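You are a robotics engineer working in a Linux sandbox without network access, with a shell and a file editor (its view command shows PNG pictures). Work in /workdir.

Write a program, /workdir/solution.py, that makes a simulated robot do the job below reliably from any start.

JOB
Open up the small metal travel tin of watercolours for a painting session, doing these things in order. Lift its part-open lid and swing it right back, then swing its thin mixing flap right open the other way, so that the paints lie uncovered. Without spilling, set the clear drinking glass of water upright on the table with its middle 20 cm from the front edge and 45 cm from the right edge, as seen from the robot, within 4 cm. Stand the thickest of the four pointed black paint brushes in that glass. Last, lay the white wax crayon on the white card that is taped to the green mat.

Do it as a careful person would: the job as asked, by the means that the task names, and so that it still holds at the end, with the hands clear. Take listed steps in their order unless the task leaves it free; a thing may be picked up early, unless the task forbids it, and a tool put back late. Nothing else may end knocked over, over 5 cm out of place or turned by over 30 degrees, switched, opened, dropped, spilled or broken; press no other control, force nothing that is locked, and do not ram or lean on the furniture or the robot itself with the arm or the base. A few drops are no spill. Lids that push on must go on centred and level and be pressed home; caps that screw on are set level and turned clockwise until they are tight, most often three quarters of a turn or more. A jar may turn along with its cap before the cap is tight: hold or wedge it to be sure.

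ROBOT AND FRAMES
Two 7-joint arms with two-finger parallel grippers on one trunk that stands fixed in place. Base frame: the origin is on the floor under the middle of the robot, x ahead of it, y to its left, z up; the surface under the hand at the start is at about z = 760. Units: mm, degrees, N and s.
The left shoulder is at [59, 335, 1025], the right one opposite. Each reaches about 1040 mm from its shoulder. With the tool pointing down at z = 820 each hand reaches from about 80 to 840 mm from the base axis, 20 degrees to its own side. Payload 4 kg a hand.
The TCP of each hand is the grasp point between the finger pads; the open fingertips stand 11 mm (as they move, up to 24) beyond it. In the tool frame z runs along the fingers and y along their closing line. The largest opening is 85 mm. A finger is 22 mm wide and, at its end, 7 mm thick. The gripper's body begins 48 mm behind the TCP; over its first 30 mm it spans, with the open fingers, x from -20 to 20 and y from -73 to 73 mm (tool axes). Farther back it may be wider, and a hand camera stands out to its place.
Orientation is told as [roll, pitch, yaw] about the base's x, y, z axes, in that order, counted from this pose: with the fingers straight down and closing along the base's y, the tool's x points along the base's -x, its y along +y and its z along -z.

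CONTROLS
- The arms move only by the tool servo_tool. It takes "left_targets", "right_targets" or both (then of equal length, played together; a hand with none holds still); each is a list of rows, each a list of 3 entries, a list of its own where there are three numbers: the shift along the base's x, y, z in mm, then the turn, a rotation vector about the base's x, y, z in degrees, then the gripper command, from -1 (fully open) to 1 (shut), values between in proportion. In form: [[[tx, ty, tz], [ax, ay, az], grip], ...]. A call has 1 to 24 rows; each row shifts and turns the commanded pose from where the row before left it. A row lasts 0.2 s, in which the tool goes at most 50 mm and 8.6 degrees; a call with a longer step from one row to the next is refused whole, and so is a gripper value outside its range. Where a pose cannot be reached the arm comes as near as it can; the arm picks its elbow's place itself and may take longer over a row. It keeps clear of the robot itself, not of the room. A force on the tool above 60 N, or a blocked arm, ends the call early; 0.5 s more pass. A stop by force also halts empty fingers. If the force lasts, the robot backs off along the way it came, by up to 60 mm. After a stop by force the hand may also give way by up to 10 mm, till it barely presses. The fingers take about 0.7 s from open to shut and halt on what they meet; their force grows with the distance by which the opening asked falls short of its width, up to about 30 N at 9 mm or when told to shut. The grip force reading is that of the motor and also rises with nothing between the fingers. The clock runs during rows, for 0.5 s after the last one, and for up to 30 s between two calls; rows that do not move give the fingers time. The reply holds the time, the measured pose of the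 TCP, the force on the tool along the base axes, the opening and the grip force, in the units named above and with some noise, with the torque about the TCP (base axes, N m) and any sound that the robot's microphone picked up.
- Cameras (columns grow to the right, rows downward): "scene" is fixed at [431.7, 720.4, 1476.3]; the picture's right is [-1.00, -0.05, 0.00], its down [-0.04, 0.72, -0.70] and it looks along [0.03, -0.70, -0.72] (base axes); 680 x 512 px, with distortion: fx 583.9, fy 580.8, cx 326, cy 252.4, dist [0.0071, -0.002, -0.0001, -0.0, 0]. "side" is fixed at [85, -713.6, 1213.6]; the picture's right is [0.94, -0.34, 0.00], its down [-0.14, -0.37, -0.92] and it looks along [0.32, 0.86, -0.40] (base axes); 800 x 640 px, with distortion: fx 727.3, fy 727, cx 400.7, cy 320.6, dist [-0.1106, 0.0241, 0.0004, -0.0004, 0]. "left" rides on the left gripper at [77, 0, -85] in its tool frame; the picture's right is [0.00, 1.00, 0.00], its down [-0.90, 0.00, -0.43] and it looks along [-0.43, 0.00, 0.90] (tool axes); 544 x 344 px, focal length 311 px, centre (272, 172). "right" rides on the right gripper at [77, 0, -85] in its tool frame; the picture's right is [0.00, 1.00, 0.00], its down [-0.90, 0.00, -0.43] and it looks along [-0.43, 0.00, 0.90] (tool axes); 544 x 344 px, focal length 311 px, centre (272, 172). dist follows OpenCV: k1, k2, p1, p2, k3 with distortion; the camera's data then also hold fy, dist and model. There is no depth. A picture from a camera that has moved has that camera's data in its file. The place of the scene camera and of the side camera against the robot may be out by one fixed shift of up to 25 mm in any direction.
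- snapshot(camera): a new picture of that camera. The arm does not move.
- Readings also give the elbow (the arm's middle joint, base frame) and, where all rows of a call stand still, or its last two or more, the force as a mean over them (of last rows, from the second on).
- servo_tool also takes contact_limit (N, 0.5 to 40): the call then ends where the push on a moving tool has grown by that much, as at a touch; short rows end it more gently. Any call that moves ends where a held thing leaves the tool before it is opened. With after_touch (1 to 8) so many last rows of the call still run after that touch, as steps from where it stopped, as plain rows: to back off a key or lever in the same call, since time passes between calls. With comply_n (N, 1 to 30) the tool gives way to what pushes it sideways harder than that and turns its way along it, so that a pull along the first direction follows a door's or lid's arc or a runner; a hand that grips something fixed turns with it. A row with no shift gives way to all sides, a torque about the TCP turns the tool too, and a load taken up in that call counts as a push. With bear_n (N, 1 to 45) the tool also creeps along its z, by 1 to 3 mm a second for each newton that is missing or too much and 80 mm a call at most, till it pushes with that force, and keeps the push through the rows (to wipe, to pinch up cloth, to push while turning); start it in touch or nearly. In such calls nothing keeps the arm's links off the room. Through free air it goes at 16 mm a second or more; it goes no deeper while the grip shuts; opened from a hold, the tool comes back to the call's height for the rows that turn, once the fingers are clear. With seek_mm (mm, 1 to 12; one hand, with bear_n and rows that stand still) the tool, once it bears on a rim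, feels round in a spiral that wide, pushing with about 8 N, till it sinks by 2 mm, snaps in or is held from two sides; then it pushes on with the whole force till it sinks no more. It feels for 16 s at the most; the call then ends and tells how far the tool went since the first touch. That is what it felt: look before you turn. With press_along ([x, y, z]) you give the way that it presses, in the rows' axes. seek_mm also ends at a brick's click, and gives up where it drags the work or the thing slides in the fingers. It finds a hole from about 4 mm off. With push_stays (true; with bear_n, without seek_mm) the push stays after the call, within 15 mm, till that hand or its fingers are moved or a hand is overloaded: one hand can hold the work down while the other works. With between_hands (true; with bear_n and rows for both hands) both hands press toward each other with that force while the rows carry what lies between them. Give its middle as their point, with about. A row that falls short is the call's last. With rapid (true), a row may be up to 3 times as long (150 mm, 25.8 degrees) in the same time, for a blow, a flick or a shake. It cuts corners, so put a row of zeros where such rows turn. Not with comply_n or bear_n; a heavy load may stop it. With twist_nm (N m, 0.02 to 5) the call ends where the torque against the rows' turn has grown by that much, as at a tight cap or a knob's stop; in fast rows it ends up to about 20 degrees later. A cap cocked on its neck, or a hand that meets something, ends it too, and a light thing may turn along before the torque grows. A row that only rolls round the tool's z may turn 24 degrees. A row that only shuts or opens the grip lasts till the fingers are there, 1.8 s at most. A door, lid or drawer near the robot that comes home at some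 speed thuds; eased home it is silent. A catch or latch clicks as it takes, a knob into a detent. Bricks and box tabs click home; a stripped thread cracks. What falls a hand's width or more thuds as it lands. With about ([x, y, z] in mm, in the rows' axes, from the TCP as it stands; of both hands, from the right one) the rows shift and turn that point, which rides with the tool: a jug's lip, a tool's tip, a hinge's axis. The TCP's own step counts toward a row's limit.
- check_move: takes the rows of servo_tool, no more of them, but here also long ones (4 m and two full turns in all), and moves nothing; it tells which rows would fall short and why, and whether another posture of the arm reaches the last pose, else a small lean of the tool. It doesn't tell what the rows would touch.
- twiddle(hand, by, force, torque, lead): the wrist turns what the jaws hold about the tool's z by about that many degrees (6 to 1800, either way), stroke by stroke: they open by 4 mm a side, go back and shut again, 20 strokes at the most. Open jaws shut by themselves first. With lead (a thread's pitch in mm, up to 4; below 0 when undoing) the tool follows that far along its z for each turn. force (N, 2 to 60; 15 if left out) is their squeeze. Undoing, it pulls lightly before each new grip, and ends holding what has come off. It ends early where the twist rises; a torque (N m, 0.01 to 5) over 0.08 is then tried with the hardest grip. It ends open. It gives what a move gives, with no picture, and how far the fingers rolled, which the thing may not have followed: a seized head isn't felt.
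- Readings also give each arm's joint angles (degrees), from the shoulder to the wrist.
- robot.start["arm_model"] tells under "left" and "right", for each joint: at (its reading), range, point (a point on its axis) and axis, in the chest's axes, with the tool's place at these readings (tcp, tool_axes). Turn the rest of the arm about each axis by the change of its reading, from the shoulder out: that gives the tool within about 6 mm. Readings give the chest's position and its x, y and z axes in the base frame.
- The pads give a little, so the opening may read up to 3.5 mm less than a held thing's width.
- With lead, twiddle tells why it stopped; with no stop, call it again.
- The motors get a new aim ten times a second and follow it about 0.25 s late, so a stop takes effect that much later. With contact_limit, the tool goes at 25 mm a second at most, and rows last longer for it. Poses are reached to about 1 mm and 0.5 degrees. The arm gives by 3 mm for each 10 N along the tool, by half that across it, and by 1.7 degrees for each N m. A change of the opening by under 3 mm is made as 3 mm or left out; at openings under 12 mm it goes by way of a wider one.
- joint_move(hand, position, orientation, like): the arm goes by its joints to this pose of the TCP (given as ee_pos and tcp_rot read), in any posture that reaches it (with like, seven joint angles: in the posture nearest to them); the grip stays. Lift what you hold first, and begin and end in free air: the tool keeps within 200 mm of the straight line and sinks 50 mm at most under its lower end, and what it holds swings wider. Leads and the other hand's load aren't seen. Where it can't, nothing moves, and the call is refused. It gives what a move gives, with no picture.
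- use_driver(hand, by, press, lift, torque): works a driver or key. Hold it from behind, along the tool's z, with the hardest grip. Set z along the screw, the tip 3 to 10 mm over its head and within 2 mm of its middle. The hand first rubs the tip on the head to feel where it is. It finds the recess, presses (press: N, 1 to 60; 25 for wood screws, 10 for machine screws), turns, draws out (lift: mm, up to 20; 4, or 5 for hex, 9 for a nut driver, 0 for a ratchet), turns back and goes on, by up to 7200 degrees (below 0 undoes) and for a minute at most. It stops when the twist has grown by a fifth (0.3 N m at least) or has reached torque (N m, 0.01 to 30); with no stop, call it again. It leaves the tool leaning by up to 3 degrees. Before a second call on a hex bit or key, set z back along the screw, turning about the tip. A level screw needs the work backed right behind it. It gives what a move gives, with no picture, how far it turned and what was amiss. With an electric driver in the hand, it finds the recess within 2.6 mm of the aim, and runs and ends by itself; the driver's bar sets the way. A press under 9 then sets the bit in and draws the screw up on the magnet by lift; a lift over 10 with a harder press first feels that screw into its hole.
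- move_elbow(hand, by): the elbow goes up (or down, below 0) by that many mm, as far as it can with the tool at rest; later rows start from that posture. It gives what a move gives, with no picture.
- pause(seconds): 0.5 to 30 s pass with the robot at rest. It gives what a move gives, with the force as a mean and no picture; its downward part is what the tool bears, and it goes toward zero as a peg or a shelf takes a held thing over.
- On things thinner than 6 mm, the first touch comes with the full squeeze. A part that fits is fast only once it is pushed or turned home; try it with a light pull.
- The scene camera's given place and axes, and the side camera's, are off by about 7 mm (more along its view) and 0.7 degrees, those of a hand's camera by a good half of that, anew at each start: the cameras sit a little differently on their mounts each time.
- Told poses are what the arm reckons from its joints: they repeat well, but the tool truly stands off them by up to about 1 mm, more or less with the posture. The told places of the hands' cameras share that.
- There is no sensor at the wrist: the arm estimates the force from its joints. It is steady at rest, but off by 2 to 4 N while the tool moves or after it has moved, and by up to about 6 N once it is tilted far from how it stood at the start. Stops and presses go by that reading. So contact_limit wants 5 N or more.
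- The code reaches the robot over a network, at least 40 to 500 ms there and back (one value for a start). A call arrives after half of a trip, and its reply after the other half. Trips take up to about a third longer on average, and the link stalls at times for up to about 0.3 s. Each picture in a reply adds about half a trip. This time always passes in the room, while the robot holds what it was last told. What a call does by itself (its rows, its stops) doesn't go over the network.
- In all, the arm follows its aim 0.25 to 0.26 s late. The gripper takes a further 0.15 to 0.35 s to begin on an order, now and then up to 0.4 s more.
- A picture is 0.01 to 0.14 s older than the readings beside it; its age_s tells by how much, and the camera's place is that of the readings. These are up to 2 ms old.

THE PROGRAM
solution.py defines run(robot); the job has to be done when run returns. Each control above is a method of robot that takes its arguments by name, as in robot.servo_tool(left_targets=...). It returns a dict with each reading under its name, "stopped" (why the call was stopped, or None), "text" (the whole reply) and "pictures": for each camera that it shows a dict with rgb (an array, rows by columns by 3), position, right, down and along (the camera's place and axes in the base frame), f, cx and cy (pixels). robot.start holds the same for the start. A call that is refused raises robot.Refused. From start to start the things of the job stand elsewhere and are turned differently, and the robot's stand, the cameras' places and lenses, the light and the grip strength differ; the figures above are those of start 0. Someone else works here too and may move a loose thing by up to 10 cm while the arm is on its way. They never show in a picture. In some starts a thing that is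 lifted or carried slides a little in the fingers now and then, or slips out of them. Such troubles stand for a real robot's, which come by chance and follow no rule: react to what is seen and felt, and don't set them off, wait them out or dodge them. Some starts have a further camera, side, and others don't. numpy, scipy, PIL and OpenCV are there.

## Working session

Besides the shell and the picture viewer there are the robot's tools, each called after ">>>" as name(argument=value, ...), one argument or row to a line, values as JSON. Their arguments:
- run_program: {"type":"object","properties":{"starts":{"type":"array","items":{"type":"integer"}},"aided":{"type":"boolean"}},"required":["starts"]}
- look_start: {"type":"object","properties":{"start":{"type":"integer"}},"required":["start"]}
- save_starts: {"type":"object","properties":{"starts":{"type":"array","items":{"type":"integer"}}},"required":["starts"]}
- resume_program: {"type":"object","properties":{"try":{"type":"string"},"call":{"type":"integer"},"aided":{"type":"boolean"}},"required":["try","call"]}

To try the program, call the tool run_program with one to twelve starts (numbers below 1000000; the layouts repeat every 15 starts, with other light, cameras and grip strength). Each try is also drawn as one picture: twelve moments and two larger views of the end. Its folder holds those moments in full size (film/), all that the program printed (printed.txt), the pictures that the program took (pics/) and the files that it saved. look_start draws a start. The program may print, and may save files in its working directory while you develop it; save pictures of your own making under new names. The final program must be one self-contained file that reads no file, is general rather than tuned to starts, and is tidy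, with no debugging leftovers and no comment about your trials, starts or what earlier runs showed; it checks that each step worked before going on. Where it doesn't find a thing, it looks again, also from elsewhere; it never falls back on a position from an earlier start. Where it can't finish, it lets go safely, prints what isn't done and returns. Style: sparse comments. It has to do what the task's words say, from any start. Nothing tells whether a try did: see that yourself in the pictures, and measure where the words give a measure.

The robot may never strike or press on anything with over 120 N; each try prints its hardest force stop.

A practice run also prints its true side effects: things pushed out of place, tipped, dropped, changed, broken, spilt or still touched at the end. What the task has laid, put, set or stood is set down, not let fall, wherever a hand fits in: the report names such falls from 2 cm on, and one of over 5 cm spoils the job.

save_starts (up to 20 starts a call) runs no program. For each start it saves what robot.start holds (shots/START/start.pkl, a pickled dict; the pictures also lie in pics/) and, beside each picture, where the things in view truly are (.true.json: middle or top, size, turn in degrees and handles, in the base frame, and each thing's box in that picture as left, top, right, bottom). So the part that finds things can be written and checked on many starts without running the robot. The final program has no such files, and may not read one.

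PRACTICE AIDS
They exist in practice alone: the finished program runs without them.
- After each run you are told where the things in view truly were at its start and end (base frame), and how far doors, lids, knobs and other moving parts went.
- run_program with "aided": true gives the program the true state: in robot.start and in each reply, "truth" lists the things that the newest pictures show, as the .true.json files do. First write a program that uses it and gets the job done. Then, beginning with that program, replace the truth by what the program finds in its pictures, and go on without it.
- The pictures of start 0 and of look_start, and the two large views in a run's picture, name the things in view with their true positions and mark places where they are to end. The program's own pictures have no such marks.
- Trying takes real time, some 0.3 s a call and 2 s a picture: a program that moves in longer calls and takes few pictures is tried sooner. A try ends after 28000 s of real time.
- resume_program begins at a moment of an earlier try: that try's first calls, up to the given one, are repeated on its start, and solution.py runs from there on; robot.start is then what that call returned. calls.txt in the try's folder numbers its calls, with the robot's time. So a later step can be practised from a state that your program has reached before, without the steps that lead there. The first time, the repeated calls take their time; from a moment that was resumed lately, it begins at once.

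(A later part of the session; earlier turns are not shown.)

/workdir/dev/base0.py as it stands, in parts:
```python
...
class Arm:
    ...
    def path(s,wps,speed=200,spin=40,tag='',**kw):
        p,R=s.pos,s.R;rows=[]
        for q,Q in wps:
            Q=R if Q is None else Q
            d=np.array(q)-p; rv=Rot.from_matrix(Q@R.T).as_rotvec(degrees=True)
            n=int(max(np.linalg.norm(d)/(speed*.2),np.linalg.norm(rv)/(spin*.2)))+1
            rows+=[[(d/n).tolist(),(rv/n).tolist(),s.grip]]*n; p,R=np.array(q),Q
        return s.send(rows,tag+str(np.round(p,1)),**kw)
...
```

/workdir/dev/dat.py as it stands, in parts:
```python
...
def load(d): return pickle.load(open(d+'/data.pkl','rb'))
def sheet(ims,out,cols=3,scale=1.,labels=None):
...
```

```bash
        view = view.relative(arm.position + arm.axes @ (pad - BRUSH.radius * plane[2]), plane @ arm.axes.T)
        trials = [pinned((grasp.along + slide, 0), (0, 0), yaw) for slide in range(-40, 21, 4) for yaw in range(-36, 13, 2)]
        score, pose = BRUSH_HEAD.refine(view, BRUSH_HEAD.best_of(view, trials)[1])
        reach = pose.world([BRUSH.ends[1], 0, 0])[:2]
        if score < 0.4 or np.linalg.norm(reach) < 122:
            raise Trouble("the brush doesn't sit right in the fingers")
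        return pad + reach @ plane[:2], -bearing(reach)

    def lay_crayon(self):
        arm = self.rig.left
        card = self.find_card(arm)
        pose = self.find(CRAYON, arm)
        if (np.abs(card.local(pose.world(CRAYON.axis))[:, :2]) < np.divide(CARD_SIZE, 2)).all():
            return True
        spots = [(Pose(*card.world([short, 0, 0])[:2], card.yaw + yaw), roll)
                 for short in (0, -12, 12, -24, 24) for roll in (0, 4, -4, 8, -8) for yaw in (90, -90)]
        plans = []
        for grasp, _, aim in self.holds(pose, WORKING_GRASPS[CRAYON], [arm]):
            for spot, roll in spots:
                drop = grasp.aim(arm, spot, CARD_HEIGHT, roll)
                if arm.reaches(raised(drop, 30)):
                    cost = abs(drop[3] - aim[3]) + 10 * (apart(spot, card) + abs(roll) - 3 * grasp.opening)
                    plans.append((cost, grasp, aim, drop, spot))
        for _, grasp, aim, drop, spot in sorted(plans, key=lambda plan: plan[0])[:12]:
            if arm.can_go(*arm.route_to(aim), drop):
                self.pick(grasp, arm, aim, pose)
                self.lay(grasp, arm, drop, spot)
                return False
        self.move_aside(CRAYON, pose)
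        return False

    # ------------------------------------------------------------ the order of things

    def let_go(self, opening=None):
        """Set down what is held, open the fingers and draw the hand up."""
        arm, level = self.held
        if arm.opening > 3:
            arm.lower(at_level(arm.aim, level - 3), speed=12)
        arm.jaws(opening or min(arm.opening + 20, OPEN))
        self.held = None
        arm.go(raised(arm.aim, 35), speed=50)
        arm.rise()

    def make_safe(self):
        try:
            if self.held:
                self.let_go()
            for arm in self.rig.arms:
                arm.jaws(min(arm.opening + 10, OPEN))
                arm.rise()
        except Trouble as trouble:
            print(f"While letting go: {trouble}")

    def complete(self, step):
        self.failures = 0
        for _ in range(ATTEMPTS):
            try:
                if step():
                    return True
            except Trouble as trouble:
                print(f"Trouble: {trouble}")
                self.failures += 1
                self.make_safe()
        return False

    def run(self):
        steps = [("open the lid", self.open_lid), ("open the flap", self.open_flap),
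                 ("place the glass", self.place_glass), ("stand the brush in the glass", self.stand_brush),
                 ("lay the crayon on the card", self.lay_crayon)]
        to_do = list(steps)
        if self.complete(self.survey):
            while to_do and self.complete(to_do[0][1]):
                to_do.pop(0)
        if not to_do:
            to_do = [(name, step) for name, step in steps if not self.complete(step)]
        for arm in self.rig.arms:
            self.complete(lambda: arm.park() or True)
        print("Not done: " + "; ".join(name for name, _ in to_do) if to_do else "All done.")


def run(robot):
    Job(robot).run()
E
cat > dev/wrap.py <<'E'


import builtins, pickle, time, traceback, functools
np.set_printoptions(suppress=True, precision=1, linewidth=250)
LOG = open('log.txt', 'w'); DATA = []; CTX = []; RIG = []; TRUTH = {}
def log(*a): builtins.print('%6.1f' % (RIG[0].state['time'] if RIG else 0), ' ' * len(CTX), *a, file=LOG, flush=True)
def print(*a): log('PRINT', *a); builtins.print('%.0f' % RIG[0].state['time'], *[str(x)[:90] for x in a])
def short(x):
    if isinstance(x, (Arm, Stick, Paints, Leaf)): return x.name
    if isinstance(x, (float, np.floating)): return '%.2f' % x if abs(x) < 2 else '%.1f' % x
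    if isinstance(x, (tuple, list)): return '(' + ' '.join(short(y) for y in x[:8]) + ')'
    if isinstance(x, (View, Grid, Job, Layout, Rig)): return '.'
    return str(x)[:70]
def trace(owner, name, enter=False):
    g = globals()
    f = g[name] if owner is None else getattr(owner, name)
    @functools.wraps(f)
    def w(*a, **k):
        if enter: log('>', name, short(a))
        CTX.append(name)
        try: r = f(*a, **k)
        except Exception as e:
            CTX.pop(); log('!', name, '' if enter else short(a), repr(e)[:200]); raise
        CTX.pop(); log('<', name, '' if enter else short(a), '=', short(r)); return r
    if owner is None: g[name] = w
    else: setattr(owner, name, staticmethod(w) if isinstance(owner.__dict__.get(name), staticmethod) else w)
for n, f in list(vars(Job).items()):
    if not n.startswith('_') and n not in ('looks', 'holds', 'run', 'complete', 'look_at') and (callable(f) or isinstance(f, staticmethod)): trace(Job, n, True)
for n in ('calibrate', 'leaf_angle', 'rim_near', 'glass_places', 'table_corner', 'card_pose'): trace(None, n)
trace(Stick, 'lies_at'); trace(Arm, 'can_go')
_search = Pattern.search; _refine = Pattern.refine; _peaks = peaks
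def search(s, v, g):
    CTX.append('search'); r = _search(s, v, g); CTX.pop(); log('search', s.name, short(r[:3])); return r
def refine(s, v, p):
    r = _refine(s, v, p)
    if CTX[-1] != 'search': log('refine', s.name, short(r))
    return r
def peaks(grid, response, count, floor):
    if CTX[-1] in ('rim_near', 'stand_brush', 'glass_places', 'bristles_in'): log('peak %.2f' % response.max())
    return _peaks(grid, response, count, floor)
Pattern.search = search; Pattern.refine = refine
_play = Rig.play
def play(s, rows, touch=None):
    if not RIG: RIG.append(s)
    try: return _play(s, rows, touch)
    finally:
        for arm, part in rows.items():
            if len(part) > 1 or CTX[-1:] != ['look']:
                log('  ', arm.name, len(part), arm.aim, 'F', arm.reading('wrist_force'), 'w', arm.opening, 'q', arm.reading('joint angles').astype(int), (s.state['stopped'] or '')[:90])
Rig.play = play
_look = Arm.look; _View = View.__init__
def vinit(s, picture, *a):
    _View(s, picture, *a)
    DATA.append(dict(ctx=list(CTX), pic=picture, args=a, time=RIG[0].state['time'])); log('pic', len(DATA) - 1)
def look(s):
    CTX.append('look')
    try: return _look(s)
    finally: CTX.pop()
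Arm.look = look; View.__init__ = vinit
def run(robot):
    t0 = time.process_time()
    try: Job(robot).run()
    except Exception: log(traceback.format_exc()); builtins.print(traceback.format_exc()[-600:])
    finally: pickle.dump(DATA, open('data.pkl', 'wb')); log('cpu', time.process_time() - t0)
E
cat > build.sh <<'E'
#!/bin/bash
cd /workdir; cat src/*.py > solution.py
for f in "$@"; do cat dev/$f.py >> solution.py; done
python -m py_compile solution.py && rm -rf __pycache__ && wc -l solution.py
E
chmod +x build.sh; ./build.sh wrap
```

```text
_start1 [-2.  2.  0.] [-3.   -2.   -0.81] 1.9
_start3 [ 1. -2.  0.] [-1.78 -3.51 -1.47] 2.1
_start4 [1. 2. 0.] [ 2.21  1.24 -0.22] 2.3
_start5 [-0.  1.  0.] [ 1.64 -1.49 -0.5 ] 1.8
_start6 [3. 4. 0.] [-2.74 -2.99 -0.22] 2.0
_start8 [1. 1. 0.] [-1.79  1.24 -0.22] 1.8
_start9 [1. 0. 0.] [-1.31 -3.62 -1.47] 2.0
start10 [ 2. -1.  0.] [-2.75 -5.4  -1.01] 2.0
start12 [3. 4. 0.] [-0.27 -2.83 -1.01] 1.9
start13 [1. 2. 0.] [-0.05 -1.78 -1.01] 1.8
start14 [-0.  2.  0.] [-2.25 -2.57 -1.24] 1.8
1328 solution.py
```

>>> run_program(
  starts=[0],
)

```text
start 0: the program ran to its end; ended at 394 s after 268 calls; force stops 0; side effects: none; picture: runs/008_start0/film.png
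truly, at the start (base frame, mm): watercolour tin lid middle [711.0, 61.0, 809.0], turned to 70.0 degrees (shut 0.0, open 180.0); mixing flap middle [649.0, 73.0, 804.0], turned to 85.0 degrees (shut 0.0, open 180.0); brush glass middle [381.0, -238.0, 806.0], turned 127.0 degrees; front of the craft table top [405.0, 250.0, 760.0], turned -90.0 degrees; thick paint brush middle [304.0, -29.0, 766.0], turned -87.0 degrees; brush glass top [381.0, -238.0, 772.0], turned 127.0 degrees; white wax crayon middle [472.0, 290.0, 764.0], turned -120.0 degrees; watercolour card middle [747.0, 296.0, 764.0], turned -76.0 degrees; roll of paper tape middle [595.0, -260.0, 766.0], turned -90.0 degrees; brown paint pan middle [655.0, 23.0, 766.0], turned -101.0 degrees; dark indigo paint pan middle [658.0, 39.0, 766.0], turned -101.0 degrees; dark green paint pan middle [690.0, 18.0, 766.0], turned -101.0 degrees; red paint pan middle [693.0, 38.0, 766.0], turned -101.0 degrees; crimson paint pan middle [673.0, 117.0, 766.0], turned -101.0 degrees; dark violet paint pan middle [669.0, 96.0, 766.0], turned -101.0 degrees; heat tool switch middle [719.0, -353.0, 815.0], slid to 0.0 (shut 0.0, open 12.0)
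truly, at the end (base frame, mm): watercolour tin lid middle [749.0, 53.0, 764.0], turned to 180.0 degrees (shut 0.0, open 180.0); mixing flap middle [618.0, 79.0, 771.0], turned to 180.0 degrees (shut 0.0, open 180.0); brush glass middle [472.0, -50.0, 806.0], turned 133.0 degrees; front of the craft table top [405.0, 250.0, 760.0], turned -90.0 degrees; thick paint brush middle [304.0, -29.0, 766.0], turned -87.0 degrees; brush glass top [472.0, -50.0, 772.0], turned 133.0 degrees; white wax crayon middle [472.0, 290.0, 764.0], turned -120.0 degrees; watercolour card middle [747.0, 296.0, 764.0], turned -76.0 degrees; colour swatch card middle [380.0, -350.0, 760.0], turned -90.0 degrees; roll of paper tape middle [595.0, -260.0, 766.0], turned -90.0 degrees; fine paint brush middle [672.0, 473.0, 763.0], turned 4.0 degrees
truly, parts that move: watercolour tin lid turns from 0 (shut) to 180 (open) degrees: 70 at the start, 70 to 180 on the way, 180 at the end; mixing flap turns from 0 (shut) to 180 (open) degrees: 85 at the start, 85 to 180 on the way, 180 at the end; heat tool switch slides from 0 (shut) to 12 (open) mm: 0 at the start, 0 to 0 on the way, 0 at the end
143 Trouble: the glass has slid in the fingers
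210 Trouble: the brush isn't between the fingers
235 Trouble: the brush isn't between the fingers
260 Trouble: the brush isn't between the fingers
285 Trouble: the brush isn't between the fingers
309 Trouble: the brush isn't between the fingers
333 Trouble: the brush isn't between the fingers
358 Trouble: the brush isn't between the fingers
383 Trouble: the brush isn't between the fingers
393 Not done: stand the brush in the glass; lay the crayon on the card
```

```bash
cd /workdir && cat > pv.py <<'E'
import sys;sys.path.insert(0,'/workdir/dev')
from dat import *
r=glob.glob('runs/'+sys.argv[1])[0];D=load(r);I=[int(i) for i in sys.argv[2].split(',')]
sheet([D[i]['pic']['rgb'] for i in I],'v/a.png',int(sys.argv[3]) if len(sys.argv)>3 else 3,float(sys.argv[4]) if len(sys.argv)>4 else .7,['%d %s'%(i,'/'.join(D[i]['ctx'][:-1])) for i in I])
E
awk '$1<212' runs/008_start0/log.txt | grep -v -e "> find" -e "< find" -e "> seek" -e "< seek" | tr -s ' ' | cut -c1-150 | sed -n '20,400p'
```

```text
 22.7 < calibrate ((. . . . . . . .) (0 1 0 1 0 1 0 1)) = ([[ 3.3 1. 0.6 0.1 -0.2 -0. ]
 22.7 < table_corner ((. . . . . . . .)) = (271.0 -500.0 0.00)
 22.7 < card_pose ((. . . . . . . .)) = (747.2 292.8 13.0)
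 22.7 peak 0.89
 22.7 < glass_places ((. . . . . . . .) .) = ([ 380.5 -238.5 760. ] [620.5 93. 760. ] [658. 97.5 760. ])
 22.7 search tin ((0.69 (681.4 66.9 349.0)) (0.43 (643.2 53.0 348.6)) (0.37 (867.6 194.5 103.2)))
 22.7 search tin ((0.70 (683.8 65.9 349.8)) (0.70 (683.6 65.6 349.4)) (0.47 (679.4 47.9 529.0)))
 22.7 search tin ((0.38 (300.6 -134.7 260.8)) (0.33 (378.3 -347.1 4.8)) (0.31 (417.6 -360.9 -1.40)))
 22.7 search tin ((0.38 (317.4 -135.0 315.0)) (0.36 (300.3 -98.7 138.6)) (0.29 (270.7 -29.9 289.0)))
 22.7 search tin ((0.38 (321.9 -101.6 75.4)) (0.37 (801.5 -173.6 78.0)) (0.35 (783.6 -185.5 145.0)))
 22.7 search tin ((0.32 (719.4 78.1 342.0)) (0.29 (228.3 105.2 253.2)) (0.28 (238.2 355.1 302.0)))
 22.7 search tin ((0.42 (319.9 -103.6 73.4)) (0.33 (775.0 -155.1 126.0)) (0.32 (410.0 -362.1 -0.20)))
 22.7 search tin ((0.41 (321.6 -102.7 69.6)) (0.41 (293.7 -129.6 245.4)) (0.33 (281.3 -135.6 442.0)))
 22.7 search brush ((0.84 (305.0 -34.1 272.6)) (0.12 (156.5 360.3 79.8)) (0.12 (154.5 355.0 78.0)))
 22.7 search crayon ((0.92 (473.0 290.5 240.0)) (0.92 (473.0 290.3 240.0)) (0.92 (473.0 290.5 240.0)))
 22.7 < survey = True
 22.7 > open_lid (.)
 22.7 > open_leaf (. lid)
 56.3 right 12 [ 380.2 -450.9 1100.1 -150.4 0.1 0. ] F [-1.1 0.5 1.3] w 85.3 q [-22 4 -1 92 0 83 50] 
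 58.3 left 6 [ 648.8 83.1 1007.2 156.4 21.9 -0.1] F [-1.9 -0.7 2.3] w 85.3 q [ 10 33 -21 74 16 53 -10] 
 59.2 pic 8
 59.2 refine tin (0.67 (681.8 66.5 348.8))
 60.7 pic 9
 62.8 left 5 [ 621. 165.8 1007.7 163.2 22.1 0. ] F [-0.5 -0.3 -0.5] w 85.3 q [ 2 26 -20 86 13 47 -9] 
 63.8 pic 10
 63.8 < leaf_angle ((. .) (681.8 66.5 348.8) lid) = 69.0
 63.8 > swing (. left (681.8 66.5 348.8) lid 69.0)
 66.4 left 7 [637.9 74.7 904. 168.6 25.1 -0.1] F [-0.6 0.3 -0.5] w 85.3 q [ 19 36 -11 88 25 33 -35] 
 68.4 left 1 [638. 74.9 904.1 168.7 25.1 -0.1] F [-0.7 0.3 -0.5] w 0.0 q [ 19 36 -11 88 25 33 -35] 
 71.5 left 12 [663.9 70.3 850.1 168.7 25.1 -0.1] F [-1.6 0.7 0.9] w 0.0 q [ 20 43 -9 86 27 28 -36] 
 76.3 left 20 [747.9 53.5 816.4 168.9 24.9 0.4] F [-1.2 -1.1 0.5] w 0.0 q [ 18 56 -11 66 25 35 -29] 
 78.9 left 9 [ 747.4 53.4 1009.9 168.9 24.9 0.4] F [-0.9 -1.3 -0.5] w 0.0 q [ 17 46 -15 49 19 61 -20] 
 78.9 < swing = None
 78.9 < open_leaf = False
 78.9 < open_lid = False
 78.9 > open_lid (.)
 78.9 > open_leaf (. lid)
 80.6 left 5 [ 647.1 83.3 1008.4 156.5 22. -0.3] F [-0.2 -2.3 1.1] w 0.0 q [ 9 33 -24 74 18 53 -11] 
 82.6 left 1 [ 646.8 83.1 1007.7 156.5 21.9 -0.2] F [ 0.4 -2.2 1.5] w 85.3 q [ 9 33 -24 74 18 53 -11] 
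 83.5 pic 11
 83.5 refine tin (0.91 (682.4 66.1 349.2))
 84.9 pic 12
 87.0 left 5 [ 621.7 165.1 1007. 163.2 22.2 0.2] F [-0.4 -0.8 0.1] w 85.3 q [ 0 26 -23 86 15 47 -11] 
 88.0 pic 13
 88.0 < leaf_angle ((. .) (682.4 66.1 349.2) lid) = 180.0
 88.0 < open_leaf = True
 88.0 < open_lid = True
 88.0 > open_flap (.)
 88.0 > open_leaf (. flap)
 90.1 left 5 [ 647.2 83.1 1008.1 156.8 21.7 -0.1] F [-0.1 -1.6 0.3] w 85.3 q [ 9 33 -23 73 17 53 -11] 
 91.1 pic 14
 91.1 refine tin (0.90 (682.4 66.5 348.8))
 92.5 pic 15
 94.6 left 5 [ 621.8 165.3 1008. 162.7 22. 0. ] F [-1.5 -1.3 0.4] w 85.3 q [ 1 26 -22 85 14 48 -10] 
 95.5 pic 16
 95.5 < leaf_angle ((. .) (682.4 66.5 348.8) flap) = 84.0
 95.5 > swing (. left (682.4 66.5 348.8) flap 84.0)
 98.1 left 7 [639.5 74.5 905.9 169. 25.1 0. ] F [-1.7 -0.9 0. ] w 85.3 q [ 19 36 -12 88 26 33 -36] 
 100.0 left 1 [639.8 75. 905.1 168.9 25. -0.1] F [-1.7 -0.4 0.5] w 0.0 q [ 19 37 -12 88 26 34 -36] 
 103.4 left 13 [664.2 69.4 850.7 168.9 24.9 -0.1] F [-1.6 -0.4 0.2] w 0.0 q [ 20 44 -10 85 28 29 -37] 
 107.0 left 13 [601.3 82.4 827.4 169. 25.2 0.4] F [-0.4 -0.9 -0.5] w 0.0 q [ 25 39 -3 100 30 17 -44] 
 109.3 left 8 [ 601.5 82.8 1009.7 169. 25.1 0.4] F [ 0. 0.2 -1.1] w 0.0 q [ 16 26 -16 86 21 46 -31] 
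 109.3 < swing = None
 109.3 < open_leaf = False
 109.3 < open_flap = False
 109.3 > open_flap (.)
 109.3 > open_leaf (. flap)
 110.9 left 4 [ 647.8 83. 1007. 156.8 21.9 -0.1] F [0.2 0.1 0.3] w 0.0 q [ 9 33 -23 74 17 53 -11] 
 112.8 left 1 [ 647.6 83.1 1007.5 156.8 22. -0.1] F [0.1 0. 0.1] w 85.3 q [ 9 33 -22 74 17 53 -11] 
 113.8 pic 17
 113.8 refine tin (0.92 (682.4 66.1 349.2))
 115.2 pic 18
 117.3 left 5 [ 620.9 165. 1008.2 162.6 22.2 -0.3] F [-0.7 -1.4 -0.1] w 85.3 q [ 1 26 -22 86 14 47 -10] 
 118.2 pic 19
 118.2 < leaf_angle ((. .) (682.4 66.1 349.2) flap) = 177.0
 118.2 < open_leaf = True
 118.2 < open_flap = True
 118.2 > place_glass (.)
 121.7 left 12 [ 378.4 450.9 1099.4 150.3 0.2 0.2] F [ 0.2 -0.7 0.6] w 85.3 q [-37 4 -17 92 1 83 49] 
 124.2 right 8 [ 409.2 -229. 1022.6 -163.2 6.5 0. ] F [-1.3 1.1 0.6] w 85.3 q [ 0 5 -17 106 1 62 -1] 
 125.2 pic 20
 125.2 peak 0.61
 125.2 < rim_near (. [ 380.5 -238.5 760. ] 10) = [ 381.5 -238.5 760. ]
 125.2 > take_glass (. right [ 381.5 -238.5 760. ])
 127.7 right 7 [ 381. -238.5 873.9 -150.4 0. -0.1] F [-1.7 1.1 0.8] w 85.3 q [ 0 19 -19 121 9 40 3] 
 128.7 pic 21
 128.7 peak 0.61
 128.7 < rim_near (. [ 381.5 -238.5 760. ] 12) = [ 380. -238. 760.]
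 130.0 right 1 [ 380.5 -238.3 874.8 -150. 0.2 0. ] F [-0.2 0.9 0.8] w 85.3 q [ 0 19 -19 121 9 40 3] 
 131.0 pic 22
 131.0 peak 0.63
 131.0 < rim_near (. [ 380. -238. 760.] 12) = [ 380.5 -237.5 760. ]
 134.0 right 9 [ 380.6 -236.8 829.9 -150.4 -0.2 0.1] F [-0.5 0.3 1.7] w 85.3 q [ 3 25 -16 124 13 32 0] 
 134.9 pic 23
 134.9 peak 0.55
 134.9 < rim_near (. [ 380.5 -237.5 760. ] 6) = [ 380. -236. 760.]
 137.2 right 1 [ 380.8 -236.9 830.2 -150.4 -0.2 0.2] F [-0.8 0.4 2.2] w 78.4 q [ 3 25 -16 124 13 32 0] 
 137.2 < take_glass = None
 137.2 > carry_glass (. right [471. -50. 760.])
 138.7 right 4 [ 380.4 -237.5 850.2 -150.4 0. -0.3] F [-2. 0.5 -4.5] w 78.4 q [ 1 22 -18 123 11 35 2] 
 139.7 pic 24
 139.7 peak 0.56
 139.7 < rim_near (. [ 380.2 -237.4 849.8] 8 20.0) = [ 379.7 -235.9 760. ]
 141.8 right 5 [ 403.8 -189.5 851. -150.3 -0.1 0.3] F [-1. -1.5 4.6] w 78.0 q [ 9 26 -17 116 12 39 -4] 
 142.8 pic 25
 142.8 peak 0.05
 142.8 < rim_near (. [ 403.6 -189.3 851.1] 8 20.0) = None
 142.8 ! carry_glass Trouble('the glass has slid in the fingers')
 142.8 ! place_glass Trouble('the glass has slid in the fingers')
 142.8 PRINT Trouble: the glass has slid in the fingers
 142.8 > make_safe (.)
 142.8 > let_go (.)
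 144.5 right 10 [ 403.5 -189.4 851.1 -150.3 -0.1 0.3] F [-1.4 0.7 0.8] w 78.0 q [ 9 26 -17 116 12 39 -4] stopped in row 3 (right hand): the force on t
 145.8 right 10 [ 403.4 -189.4 851.1 -150.3 -0.1 0.3] F [-1.5 1.1 0.5] w 78.0 q [ 9 26 -17 116 12 39 -4] stopped in row 3 (right hand): the force on t
 147.1 right 1 [ 403.4 -189.4 851.1 -150.3 -0.1 0.3] F [-1.3 1.1 0.3] w 85.3 q [ 9 26 -17 116 12 39 -4] 
 148.7 right 4 [ 403.6 -189.8 886.4 -150.4 0. 0.3] F [-0.6 1.3 1.3] w 85.3 q [ 8 22 -18 113 10 45 -2] 
 150.6 right 6 [ 403.5 -189.9 1010.1 -150.4 0. 0.3] F [-0.9 1.1 -0.3] w 85.3 q [ 5 12 -20 100 4 68 2] 
 150.6 < let_go = None
 151.6 left 1 [ 378.9 450.7 1099.1 150.4 0.2 0.2] F [-1.2 -0.2 0.5] w 85.3 q [-37 4 -17 92 1 83 49] 
 152.5 left 1 [ 378.9 450.6 1099.1 150.4 0.2 0.2] F [-1.2 -0.1 0.7] w 85.3 q [-37 4 -17 92 1 83 49] 
 153.4 right 1 [ 403.5 -189.9 1009.7 -150.4 -0.1 0.3] F [-0.9 1.1 0.3] w 85.3 q [ 5 12 -20 100 4 68 2] 
 154.4 right 1 [ 403.5 -189.9 1009.7 -150.4 -0.1 0.3] F [-0.8 1. 0.2] w 85.3 q [ 5 12 -20 100 4 68 2] 
 154.4 < make_safe = None
 154.4 > place_glass (.)
 155.9 right 4 [ 408.6 -187.2 1017.5 -157. 11.9 -0.1] F [-0.9 0.4 0.8] w 85.3 q [ 3 4 -19 109 1 54 0] 
 156.9 pic 26
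 156.9 peak 0.64
 156.9 < rim_near (. [ 403.8 -189.5 760. ] 10) = [ 404.8 -189.5 760. ]
 156.9 > take_glass (. right [ 404.8 -189.5 760. ])
 159.6 right 8 [ 404. -189.3 874.8 -144.1 -0.3 0.1] F [-0.9 0.7 1.5] w 85.3 q [ 8 23 -18 114 10 44 3] 
 160.6 pic 27
 160.6 peak 0.56
 160.6 < rim_near (. [ 404.8 -189.5 760. ] 12) = [ 404.3 -188.5 760. ]
 161.9 right 1 [ 404.8 -189.4 874.6 -144. 0.1 -0.2] F [-0.9 0.7 1. ] w 85.3 q [ 7 23 -18 114 10 43 3] 
 162.9 pic 28
 162.9 peak 0.55
 162.9 < rim_near (. [ 404.3 -188.5 760. ] 12) = [ 404.8 -189. 760. ]
 165.9 right 9 [ 404.6 -188.8 830.1 -144.1 0.1 -0.3] F [-1.4 1.5 1.5] w 85.3 q [ 9 28 -16 117 12 35 1] 
 166.8 pic 29
 166.8 peak 0.54
 166.8 < rim_near (. [ 404.8 -189. 760. ] 6) = [ 404.8 -187. 760. ]
 169.1 right 1 [ 404.9 -188.9 830.2 -144. -0.1 0.1] F [-1.6 1.1 1.1] w 78.4 q [ 10 28 -15 117 13 35 0] 
 169.1 < take_glass = None
 169.1 > carry_glass (. right [471. -50. 760.])
 170.7 right 4 [ 404.9 -189.1 850.6 -144. 0. 0.1] F [-1.2 0.7 -3.3] w 78.4 q [ 9 26 -16 116 11 39 2] 
 171.6 pic 30
 171.6 peak 0.54
 171.6 < rim_near (. [ 404.7 -189.1 850.1] 8 20.0) = [ 404.7 -187.1 760. ]
 174.2 right 7 [ 438. -118.7 850. -144. 0.4 0. ] F [-1.7 1.6 -2.8] w 78.4 q [ 17 31 -16 105 12 44 -4] 
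 175.1 pic 31
 175.1 peak 0.55
 175.1 < rim_near (. [ 438. -119. 850.3] 8 20.0) = [ 437.5 -117.5 760. ]
 177.7 right 7 [ 470.7 -50.2 849.4 -144. -0.1 -0.3] F [-1.5 0.4 -3.5] w 78.4 q [ 24 38 -15 91 11 51 -8] 
 177.7 < carry_glass = None
 177.7 > let_go (.)
 180.4 right 10 [ 470.9 -49.9 830.2 -144. -0.1 0.1] F [-2.1 1.1 1. ] w 78.8 q [ 25 40 -14 92 12 48 -8] 
 182.0 right 1 [ 471. -49.9 830.5 -144. -0.2 0.1] F [-0.7 2. -0.4] w 85.3 q [ 25 40 -14 92 12 48 -8] 
 183.5 right 4 [ 470.6 -50.4 863.4 -144. -0.1 0.1] F [-0.3 0.6 0.6] w 85.3 q [ 24 37 -15 91 11 53 -8] 
 185.7 right 7 [ 470.3 -50.2 1009.7 -144. -0.2 0.1] F [-0.2 1.1 -0.2] w 85.3 q [ 23 28 -17 76 8 76 -5] 
 185.7 < let_go = None
 185.7 < place_glass = False
 185.7 > place_glass (.)
 187.7 right 6 [ 438.5 -73. 1008.5 -145.2 21.9 -0.1] F [-0.4 1.2 0.1] w 85.3 q [ 17 9 -18 108 4 40 -3] 
 188.6 pic 32
 188.6 peak 0.64
 188.6 < rim_near (. [470.7 -50.2 760. ] 10) = [470.7 -49.2 760. ]
 188.6 < place_glass = True
 188.6 > stand_brush (.)
 192.1 right 12 [ 380. -451.2 1100.9 -149.8 0.4 -0.2] F [-0.8 0.8 -0.1] w 85.3 q [-15 3 6 92 0 83 52] 
 196.0 left 15 [ 444.4 -21.2 1006.9 136.7 21.9 0. ] F [-1.1 -0.2 0.9] w 85.3 q [ 14 20 -37 97 20 45 -16] 
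 197.0 pic 33
 197.0 peak 0.66
 197.0 < rim_near (. [470.7 -49.2 760. ] 10) = [471.7 -49.2 760. ]
 197.0 peak 27.21
 199.4 left 6 [ 286.1 -4. 1008.4 124.1 21.2 0.1] F [0.7 0.2 0.3] w 85.3 q [ 9 4 -48 115 6 40 -5] 
 200.3 pic 34
 200.3 refine brush (0.76 (304.6 -31.5 272.6))
 200.3 < can_go (left [ 286.6 -4.2 1010. 124.2 21.2 0.2] [ 303.4 -3.5 1010. 92.6 0. 0. ] [303.4 -3.5 786.1 92.6 0. 0. ]) = True
 200.3 > pick (. (brush -28 180 0 30) left [303.4 -3.5 786.1 92.6 0. 0. ] (304.6 -31.5 272.6))
 203.4 left 8 [ 303.2 -3.2 1009.1 92.6 0. 0.1] F [-0.5 -0.2 0.5] w 85.3 q [ 19 23 -49 92 18 72 15] 
 205.1 left 1 [ 303.1 -3.2 1009.4 92.2 0. 0. ] F [-0.6 -0.8 0.4] w 30.0 q [ 19 23 -49 93 18 72 15] 
 207.2 left 7 [303.3 -3.5 811. 92.6 0. 0. ] F [-0.6 0.1 0.8] w 30.0 q [ 28 39 -36 110 34 41 1] 
 209.0 left 5 [302.8 -3.1 786. 92.6 0. -0.1] F [-1. 0.7 0.9] w 30.0 q [ 30 41 -34 111 37 38 -1] 
 209.9 pic 35
 209.9 < lies_at (brush . (304.6 -31.5 272.6)) = False
 209.9 ! pick Trouble("the brush isn't between the fingers")
 209.9 ! stand_brush Trouble("the brush isn't between the fingers")
 209.9 PRINT Trouble: the brush isn't between the fingers
 209.9 > make_safe (.)
```

```bash
cd /workdir && ls && wc -l src/* dev/* && cat build.sh && cat src/00_head.py src/10_view.py
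```

```text
build.sh
dev
mont.py
pics
pv.py
runs
shots
solution.py
src
start0
tab.py
v
   74 src/00_head.py
  148 src/10_view.py
  321 src/20_detect.py
  214 src/30_arm.py
   79 src/35_room.py
  428 src/40_job.py
   39 dev/base0.py
   24 dev/dat.py
   32 dev/e1.py
   63 dev/e2.py
  111 dev/e3.py
   28 dev/kin.py
   11 dev/t_cal.py
   16 dev/t_cal2.py
   28 dev/t_det.py
   18 dev/t_fing.py
   23 dev/t_glass.py
   14 dev/t_last.py
    9 dev/t_leaf.py
   15 dev/t_ov.py
   11 dev/t_prof.py
    5 dev/t_show.py
   23 dev/t_strip.py
   10 dev/t_tab.py
   29 dev/t_tpl.py
   64 dev/wrap.py
 1837 total
#!/bin/bash
cd /workdir; cat src/*.py > solution.py
for f in "$@"; do cat dev/$f.py >> solution.py; done
python -m py_compile solution.py && rm -rf __pycache__ && wc -l solution.py
"""Set up a watercolour session: open the tin, place the glass, stand the brush in it, lay the crayon on the card."""
from collections import namedtuple
from copy import copy
from itertools import combinations, product

import cv2
import numpy as np
from scipy.ndimage import gaussian_filter1d, median_filter
from scipy.optimize import least_squares, minimize
from scipy.spatial.transform import Rotation

UP = np.array([0.0, 0.0, 1.0])
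FLAT = np.array([1.0, 1.0, 0.0])
FINGERS_DOWN = np.diag([-1.0, 1.0, -1.0])
TABLE = 760.0


def turn(vector):
    return Rotation.from_rotvec(vector, degrees=True).as_matrix()


def turn_between(first, second):
    return Rotation.from_matrix(second @ first.T).as_rotvec(degrees=True)


def tool_axes(yaw, pitch=0.0, roll=0.0):
    return Rotation.from_euler("xyz", [roll, pitch, yaw], degrees=True).as_matrix() @ FINGERS_DOWN


def heading(yaw):
    return np.array([np.cos(np.radians(yaw)), np.sin(np.radians(yaw)), 0.0])


def bearing(vector):
    return float(np.degrees(np.arctan2(vector[1], vector[0])))


def wrap(angle):
    return (angle + 180.0) % 360.0 - 180.0


def above(point, height):
    return np.array([point[0], point[1], TABLE + height])


def apart(first, second):
    return float(np.hypot(first[0] - second[0], first[1] - second[1]))


def finger_reach(opening):
    """How far the fingertips stand beyond the TCP."""
    return float(np.sqrt(57.1 ** 2 - (opening / 2 - 4.9) ** 2) - 32.0)


def lattice(*ranges):
    return np.stack(np.meshgrid(*ranges, indexing="ij"), -1).astype(float)


class Pose(namedtuple("Pose", "x y yaw")):
    """A place on the table; local coordinates are along, across and height."""

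    @property
    def centre(self):
        return above(self, 0.0)

    @property
    def axes(self):
        return np.array([heading(self.yaw), heading(self.yaw + 90.0), UP])

    def world(self, local):
        return self.centre + np.asarray(local, float) @ self.axes

    def local(self, points):
        return (np.asarray(points, float) - self.centre) @ self.axes.T


# ---------------------------------------------------------------- pictures

def blur(image, sigma):
    return cv2.GaussianBlur(image, (0, 0), sigma)


def disc(radius):
    return cv2.getStructuringElement(cv2.MORPH_ELLIPSE, (2 * radius + 1, 2 * radius + 1))


class Grid:
    """A raster over the table: rows run along x, columns along y."""

    def __init__(self, low, high, step):
        self.low, self.step = np.array(low[:2], float), step
        self.points = lattice(np.arange(low[0], high[0], step), np.arange(low[1], high[1], step), [TABLE])[:, :, 0]

    @classmethod
    def around(cls, centre, radius, step):
        return cls(np.subtract(centre[:2], radius), np.add(centre[:2], radius), step)

    @classmethod
    def workspace(cls, step):
        return cls((130, -720), (980, 720), step)

    def read(self, image, points):
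        index = np.rint((np.asarray(points)[..., :2] - self.low) / self.step).astype(int)
        index = np.clip(index, 0, np.array(image.shape[:2]) - 1)
        return image[index[..., 0], index[..., 1]]


class View:
    """A hand camera's picture; mount corrects the camera's told place (shift and turn in its own axes)."""

    def __init__(self, picture, position, axes, opening, mount=None):
        self.rgb = np.asarray(picture["rgb"], np.float32)
        self.focal = picture["f"]
        self.middle = np.array([picture["cx"], picture["cy"]]) - 0.5
        self.told = np.array(picture["position"], float), np.column_stack(
            [picture["right"], picture["down"], picture["along"]])
        self.tool = position, axes, opening
        self.remount(mount)

    def placed(self, mount):
        position, axes = self.told
        return position + axes @ mount[:3], axes @ turn(mount[3:])

    def remount(self, mount):
        self.position, self.axes = self.placed(np.zeros(6) if mount is None else mount)
        position, axes, opening = self.tool
        gap, tip = opening / 2, finger_reach(opening)
        hidden = np.zeros(self.rgb.shape[:2], np.uint8)
        parts = [(11, [(gap, tip), (gap + 8, tip), (gap + 15, tip - 18), (gap + 16, tip - 40), (gap, tip - 40)]),
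                 (19, [(gap + 1, tip - 37), (gap + 18, tip - 36), (gap + 30, tip - 41), (gap + 44, tip - 62),
                       (gap / 2, tip - 70)])]
        for side, (width, outline) in product((-1, 1), parts):
            corners = np.array([(x, side * y, z) for x in (-width, width) for y, z in outline])
            pixels = self.project(position + corners @ axes.T)
            cv2.fillConvexPoly(hidden, cv2.convexHull(pixels.astype(np.int32)), 1)
        self.free = 1 - cv2.dilate(hidden, disc(24 if mount is None else 5))
        self.free[[0, -1], :] = self.free[:, [0, -1]] = 0

    def relative(self, origin, axes):
        """This view as if the plane through origin with these axes (as rows) were the table top."""
        other = copy(self)
        other.position, other.axes = axes @ (self.position - origin) + TABLE * UP, axes @ self.axes
        return other

    def project(self, points):
        local = (np.asarray(points, float) - self.position) @ self.axes
        return self.middle + self.focal * local[..., :2] / np.maximum(local[..., 2:], 1.0)

    def on_table(self, pixels, mount):
        position, axes = self.placed(mount)
        rays = np.column_stack([(pixels - self.middle) / self.focal, np.ones(len(pixels))]) @ axes.T
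        return (position + rays * (TABLE - position[2]) / rays[:, 2:])[:, :2]

    def sample(self, points, detail=0.0):
        """Colours at these points, smoothed to about detail mm, and which of them are in sight."""
        points = np.asarray(points, float)
        pixels = np.clip(self.project(points), -9, 9999).astype(np.float32)
        flat = pixels.reshape(len(pixels), -1, 2)
        sigma = 0.4 * detail * self.focal / max(self.position[2] - points[..., 2].mean(), 60.0)
        image = blur(self.rgb, sigma) if sigma > 0.5 else self.rgb
        colours = cv2.remap(image, flat, None, cv2.INTER_LINEAR, borderMode=cv2.BORDER_REPLICATE)
        seen = cv2.remap(self.free, flat, None, cv2.INTER_NEAREST)
        return colours.reshape(points.shape), seen.reshape(points.shape[:-1]) > 0


def table_matches(views, search):
    """Pixel pairs at which two views show the same patch of the table."""
    grid, half = Grid.workspace(1.5), 14
    textures, usable = [], []
    for view in views:
        colours, seen = view.sample(grid.points, grid.step)
        shade = np.log(colours.mean(-1) + 15.0)
        textures.append(blur(shade, 1.0) - blur(shade, 6.0))
        usable.append(cv2.erode(seen.astype(np.uint8), np.ones((2 * half + 5,) * 2, np.uint8)) > 0)
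    wide = half + search
    spots = list(product(*(range(wide, size - wide, 20) for size in grid.points.shape[:2])))
    matches = []
    for a, b in combinations(range(len(views)), 2):
        pairs = []
        for i, j in spots:
            if not (usable[a][i, j] and usable[b][i, j]):
                continue
            score = cv2.matchTemplate(textures[b][i - wide:i + wide + 1, j - wide:j + wide + 1],
                                      textures[a][i - half:i + half + 1, j - half:j + half + 1],
                                      cv2.TM_CCOEFF_NORMED)
            r, c = np.unravel_index(score.argmax(), score.shape)
            if score[r, c] < 0.65 or not (0 < r < 2 * search and 0 < c < 2 * search):
                continue
            slope = np.array([score[r + 1, c] - score[r - 1, c], score[r, c + 1] - score[r, c - 1]]) / 2
            mixed = (score[r + 1, c + 1] + score[r - 1, c - 1] - score[r + 1, c - 1] - score[r - 1, c + 1]) / 4
            bend = np.array([[score[r + 1, c] + score[r - 1, c] - 2 * score[r, c], mixed],
                             [mixed, score[r, c + 1] + score[r, c - 1] - 2 * score[r, c]]])
            if np.linalg.eigvalsh(bend).max() > -0.025:
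                continue
            shift = (np.array([r, c]) - search - np.linalg.solve(bend, slope)) * grid.step
            pairs.append((grid.points[i, j], grid.points[i, j] + [*shift, 0.0]))
        if len(pairs) >= 5:
            pairs = np.array(pairs)
            matches.append((a, b, views[a].project(pairs[:, 0]), views[b].project(pairs[:, 1])))
    return matches


def calibrate(views, cameras):
    """Find how both hand cameras sit on their mounts, so that all views agree on the table's pattern."""
    mounts = np.zeros((2, 6))
    spread = np.tile([4.0, 4.0, 4.0, 0.5, 0.5, 0.5], 2)

    def misfit(flat, matches):
        trial = flat.reshape(2, 6)
        gaps = [views[a].on_table(first, trial[cameras[a]]) - views[b].on_table(second, trial[cameras[b]])
                for a, b, first, second in matches]
        return np.concatenate([gap.ravel() for gap in gaps] + [flat / spread])

    for search, scales in ((18, (5.0, 1.5)), (4, (0.7,))):
        matches = table_matches(views, search)
        for scale in scales:
            fit = least_squares(misfit, mounts.ravel(), loss="cauchy", f_scale=scale, x_scale=spread,
                                args=(matches,))
            mounts = fit.x.reshape(2, 6)
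        for view, camera in zip(views, cameras):
            view.remount(mounts[camera])
    return mounts, int(np.sum(np.abs(fit.fun) < 1.5)) // 2
```

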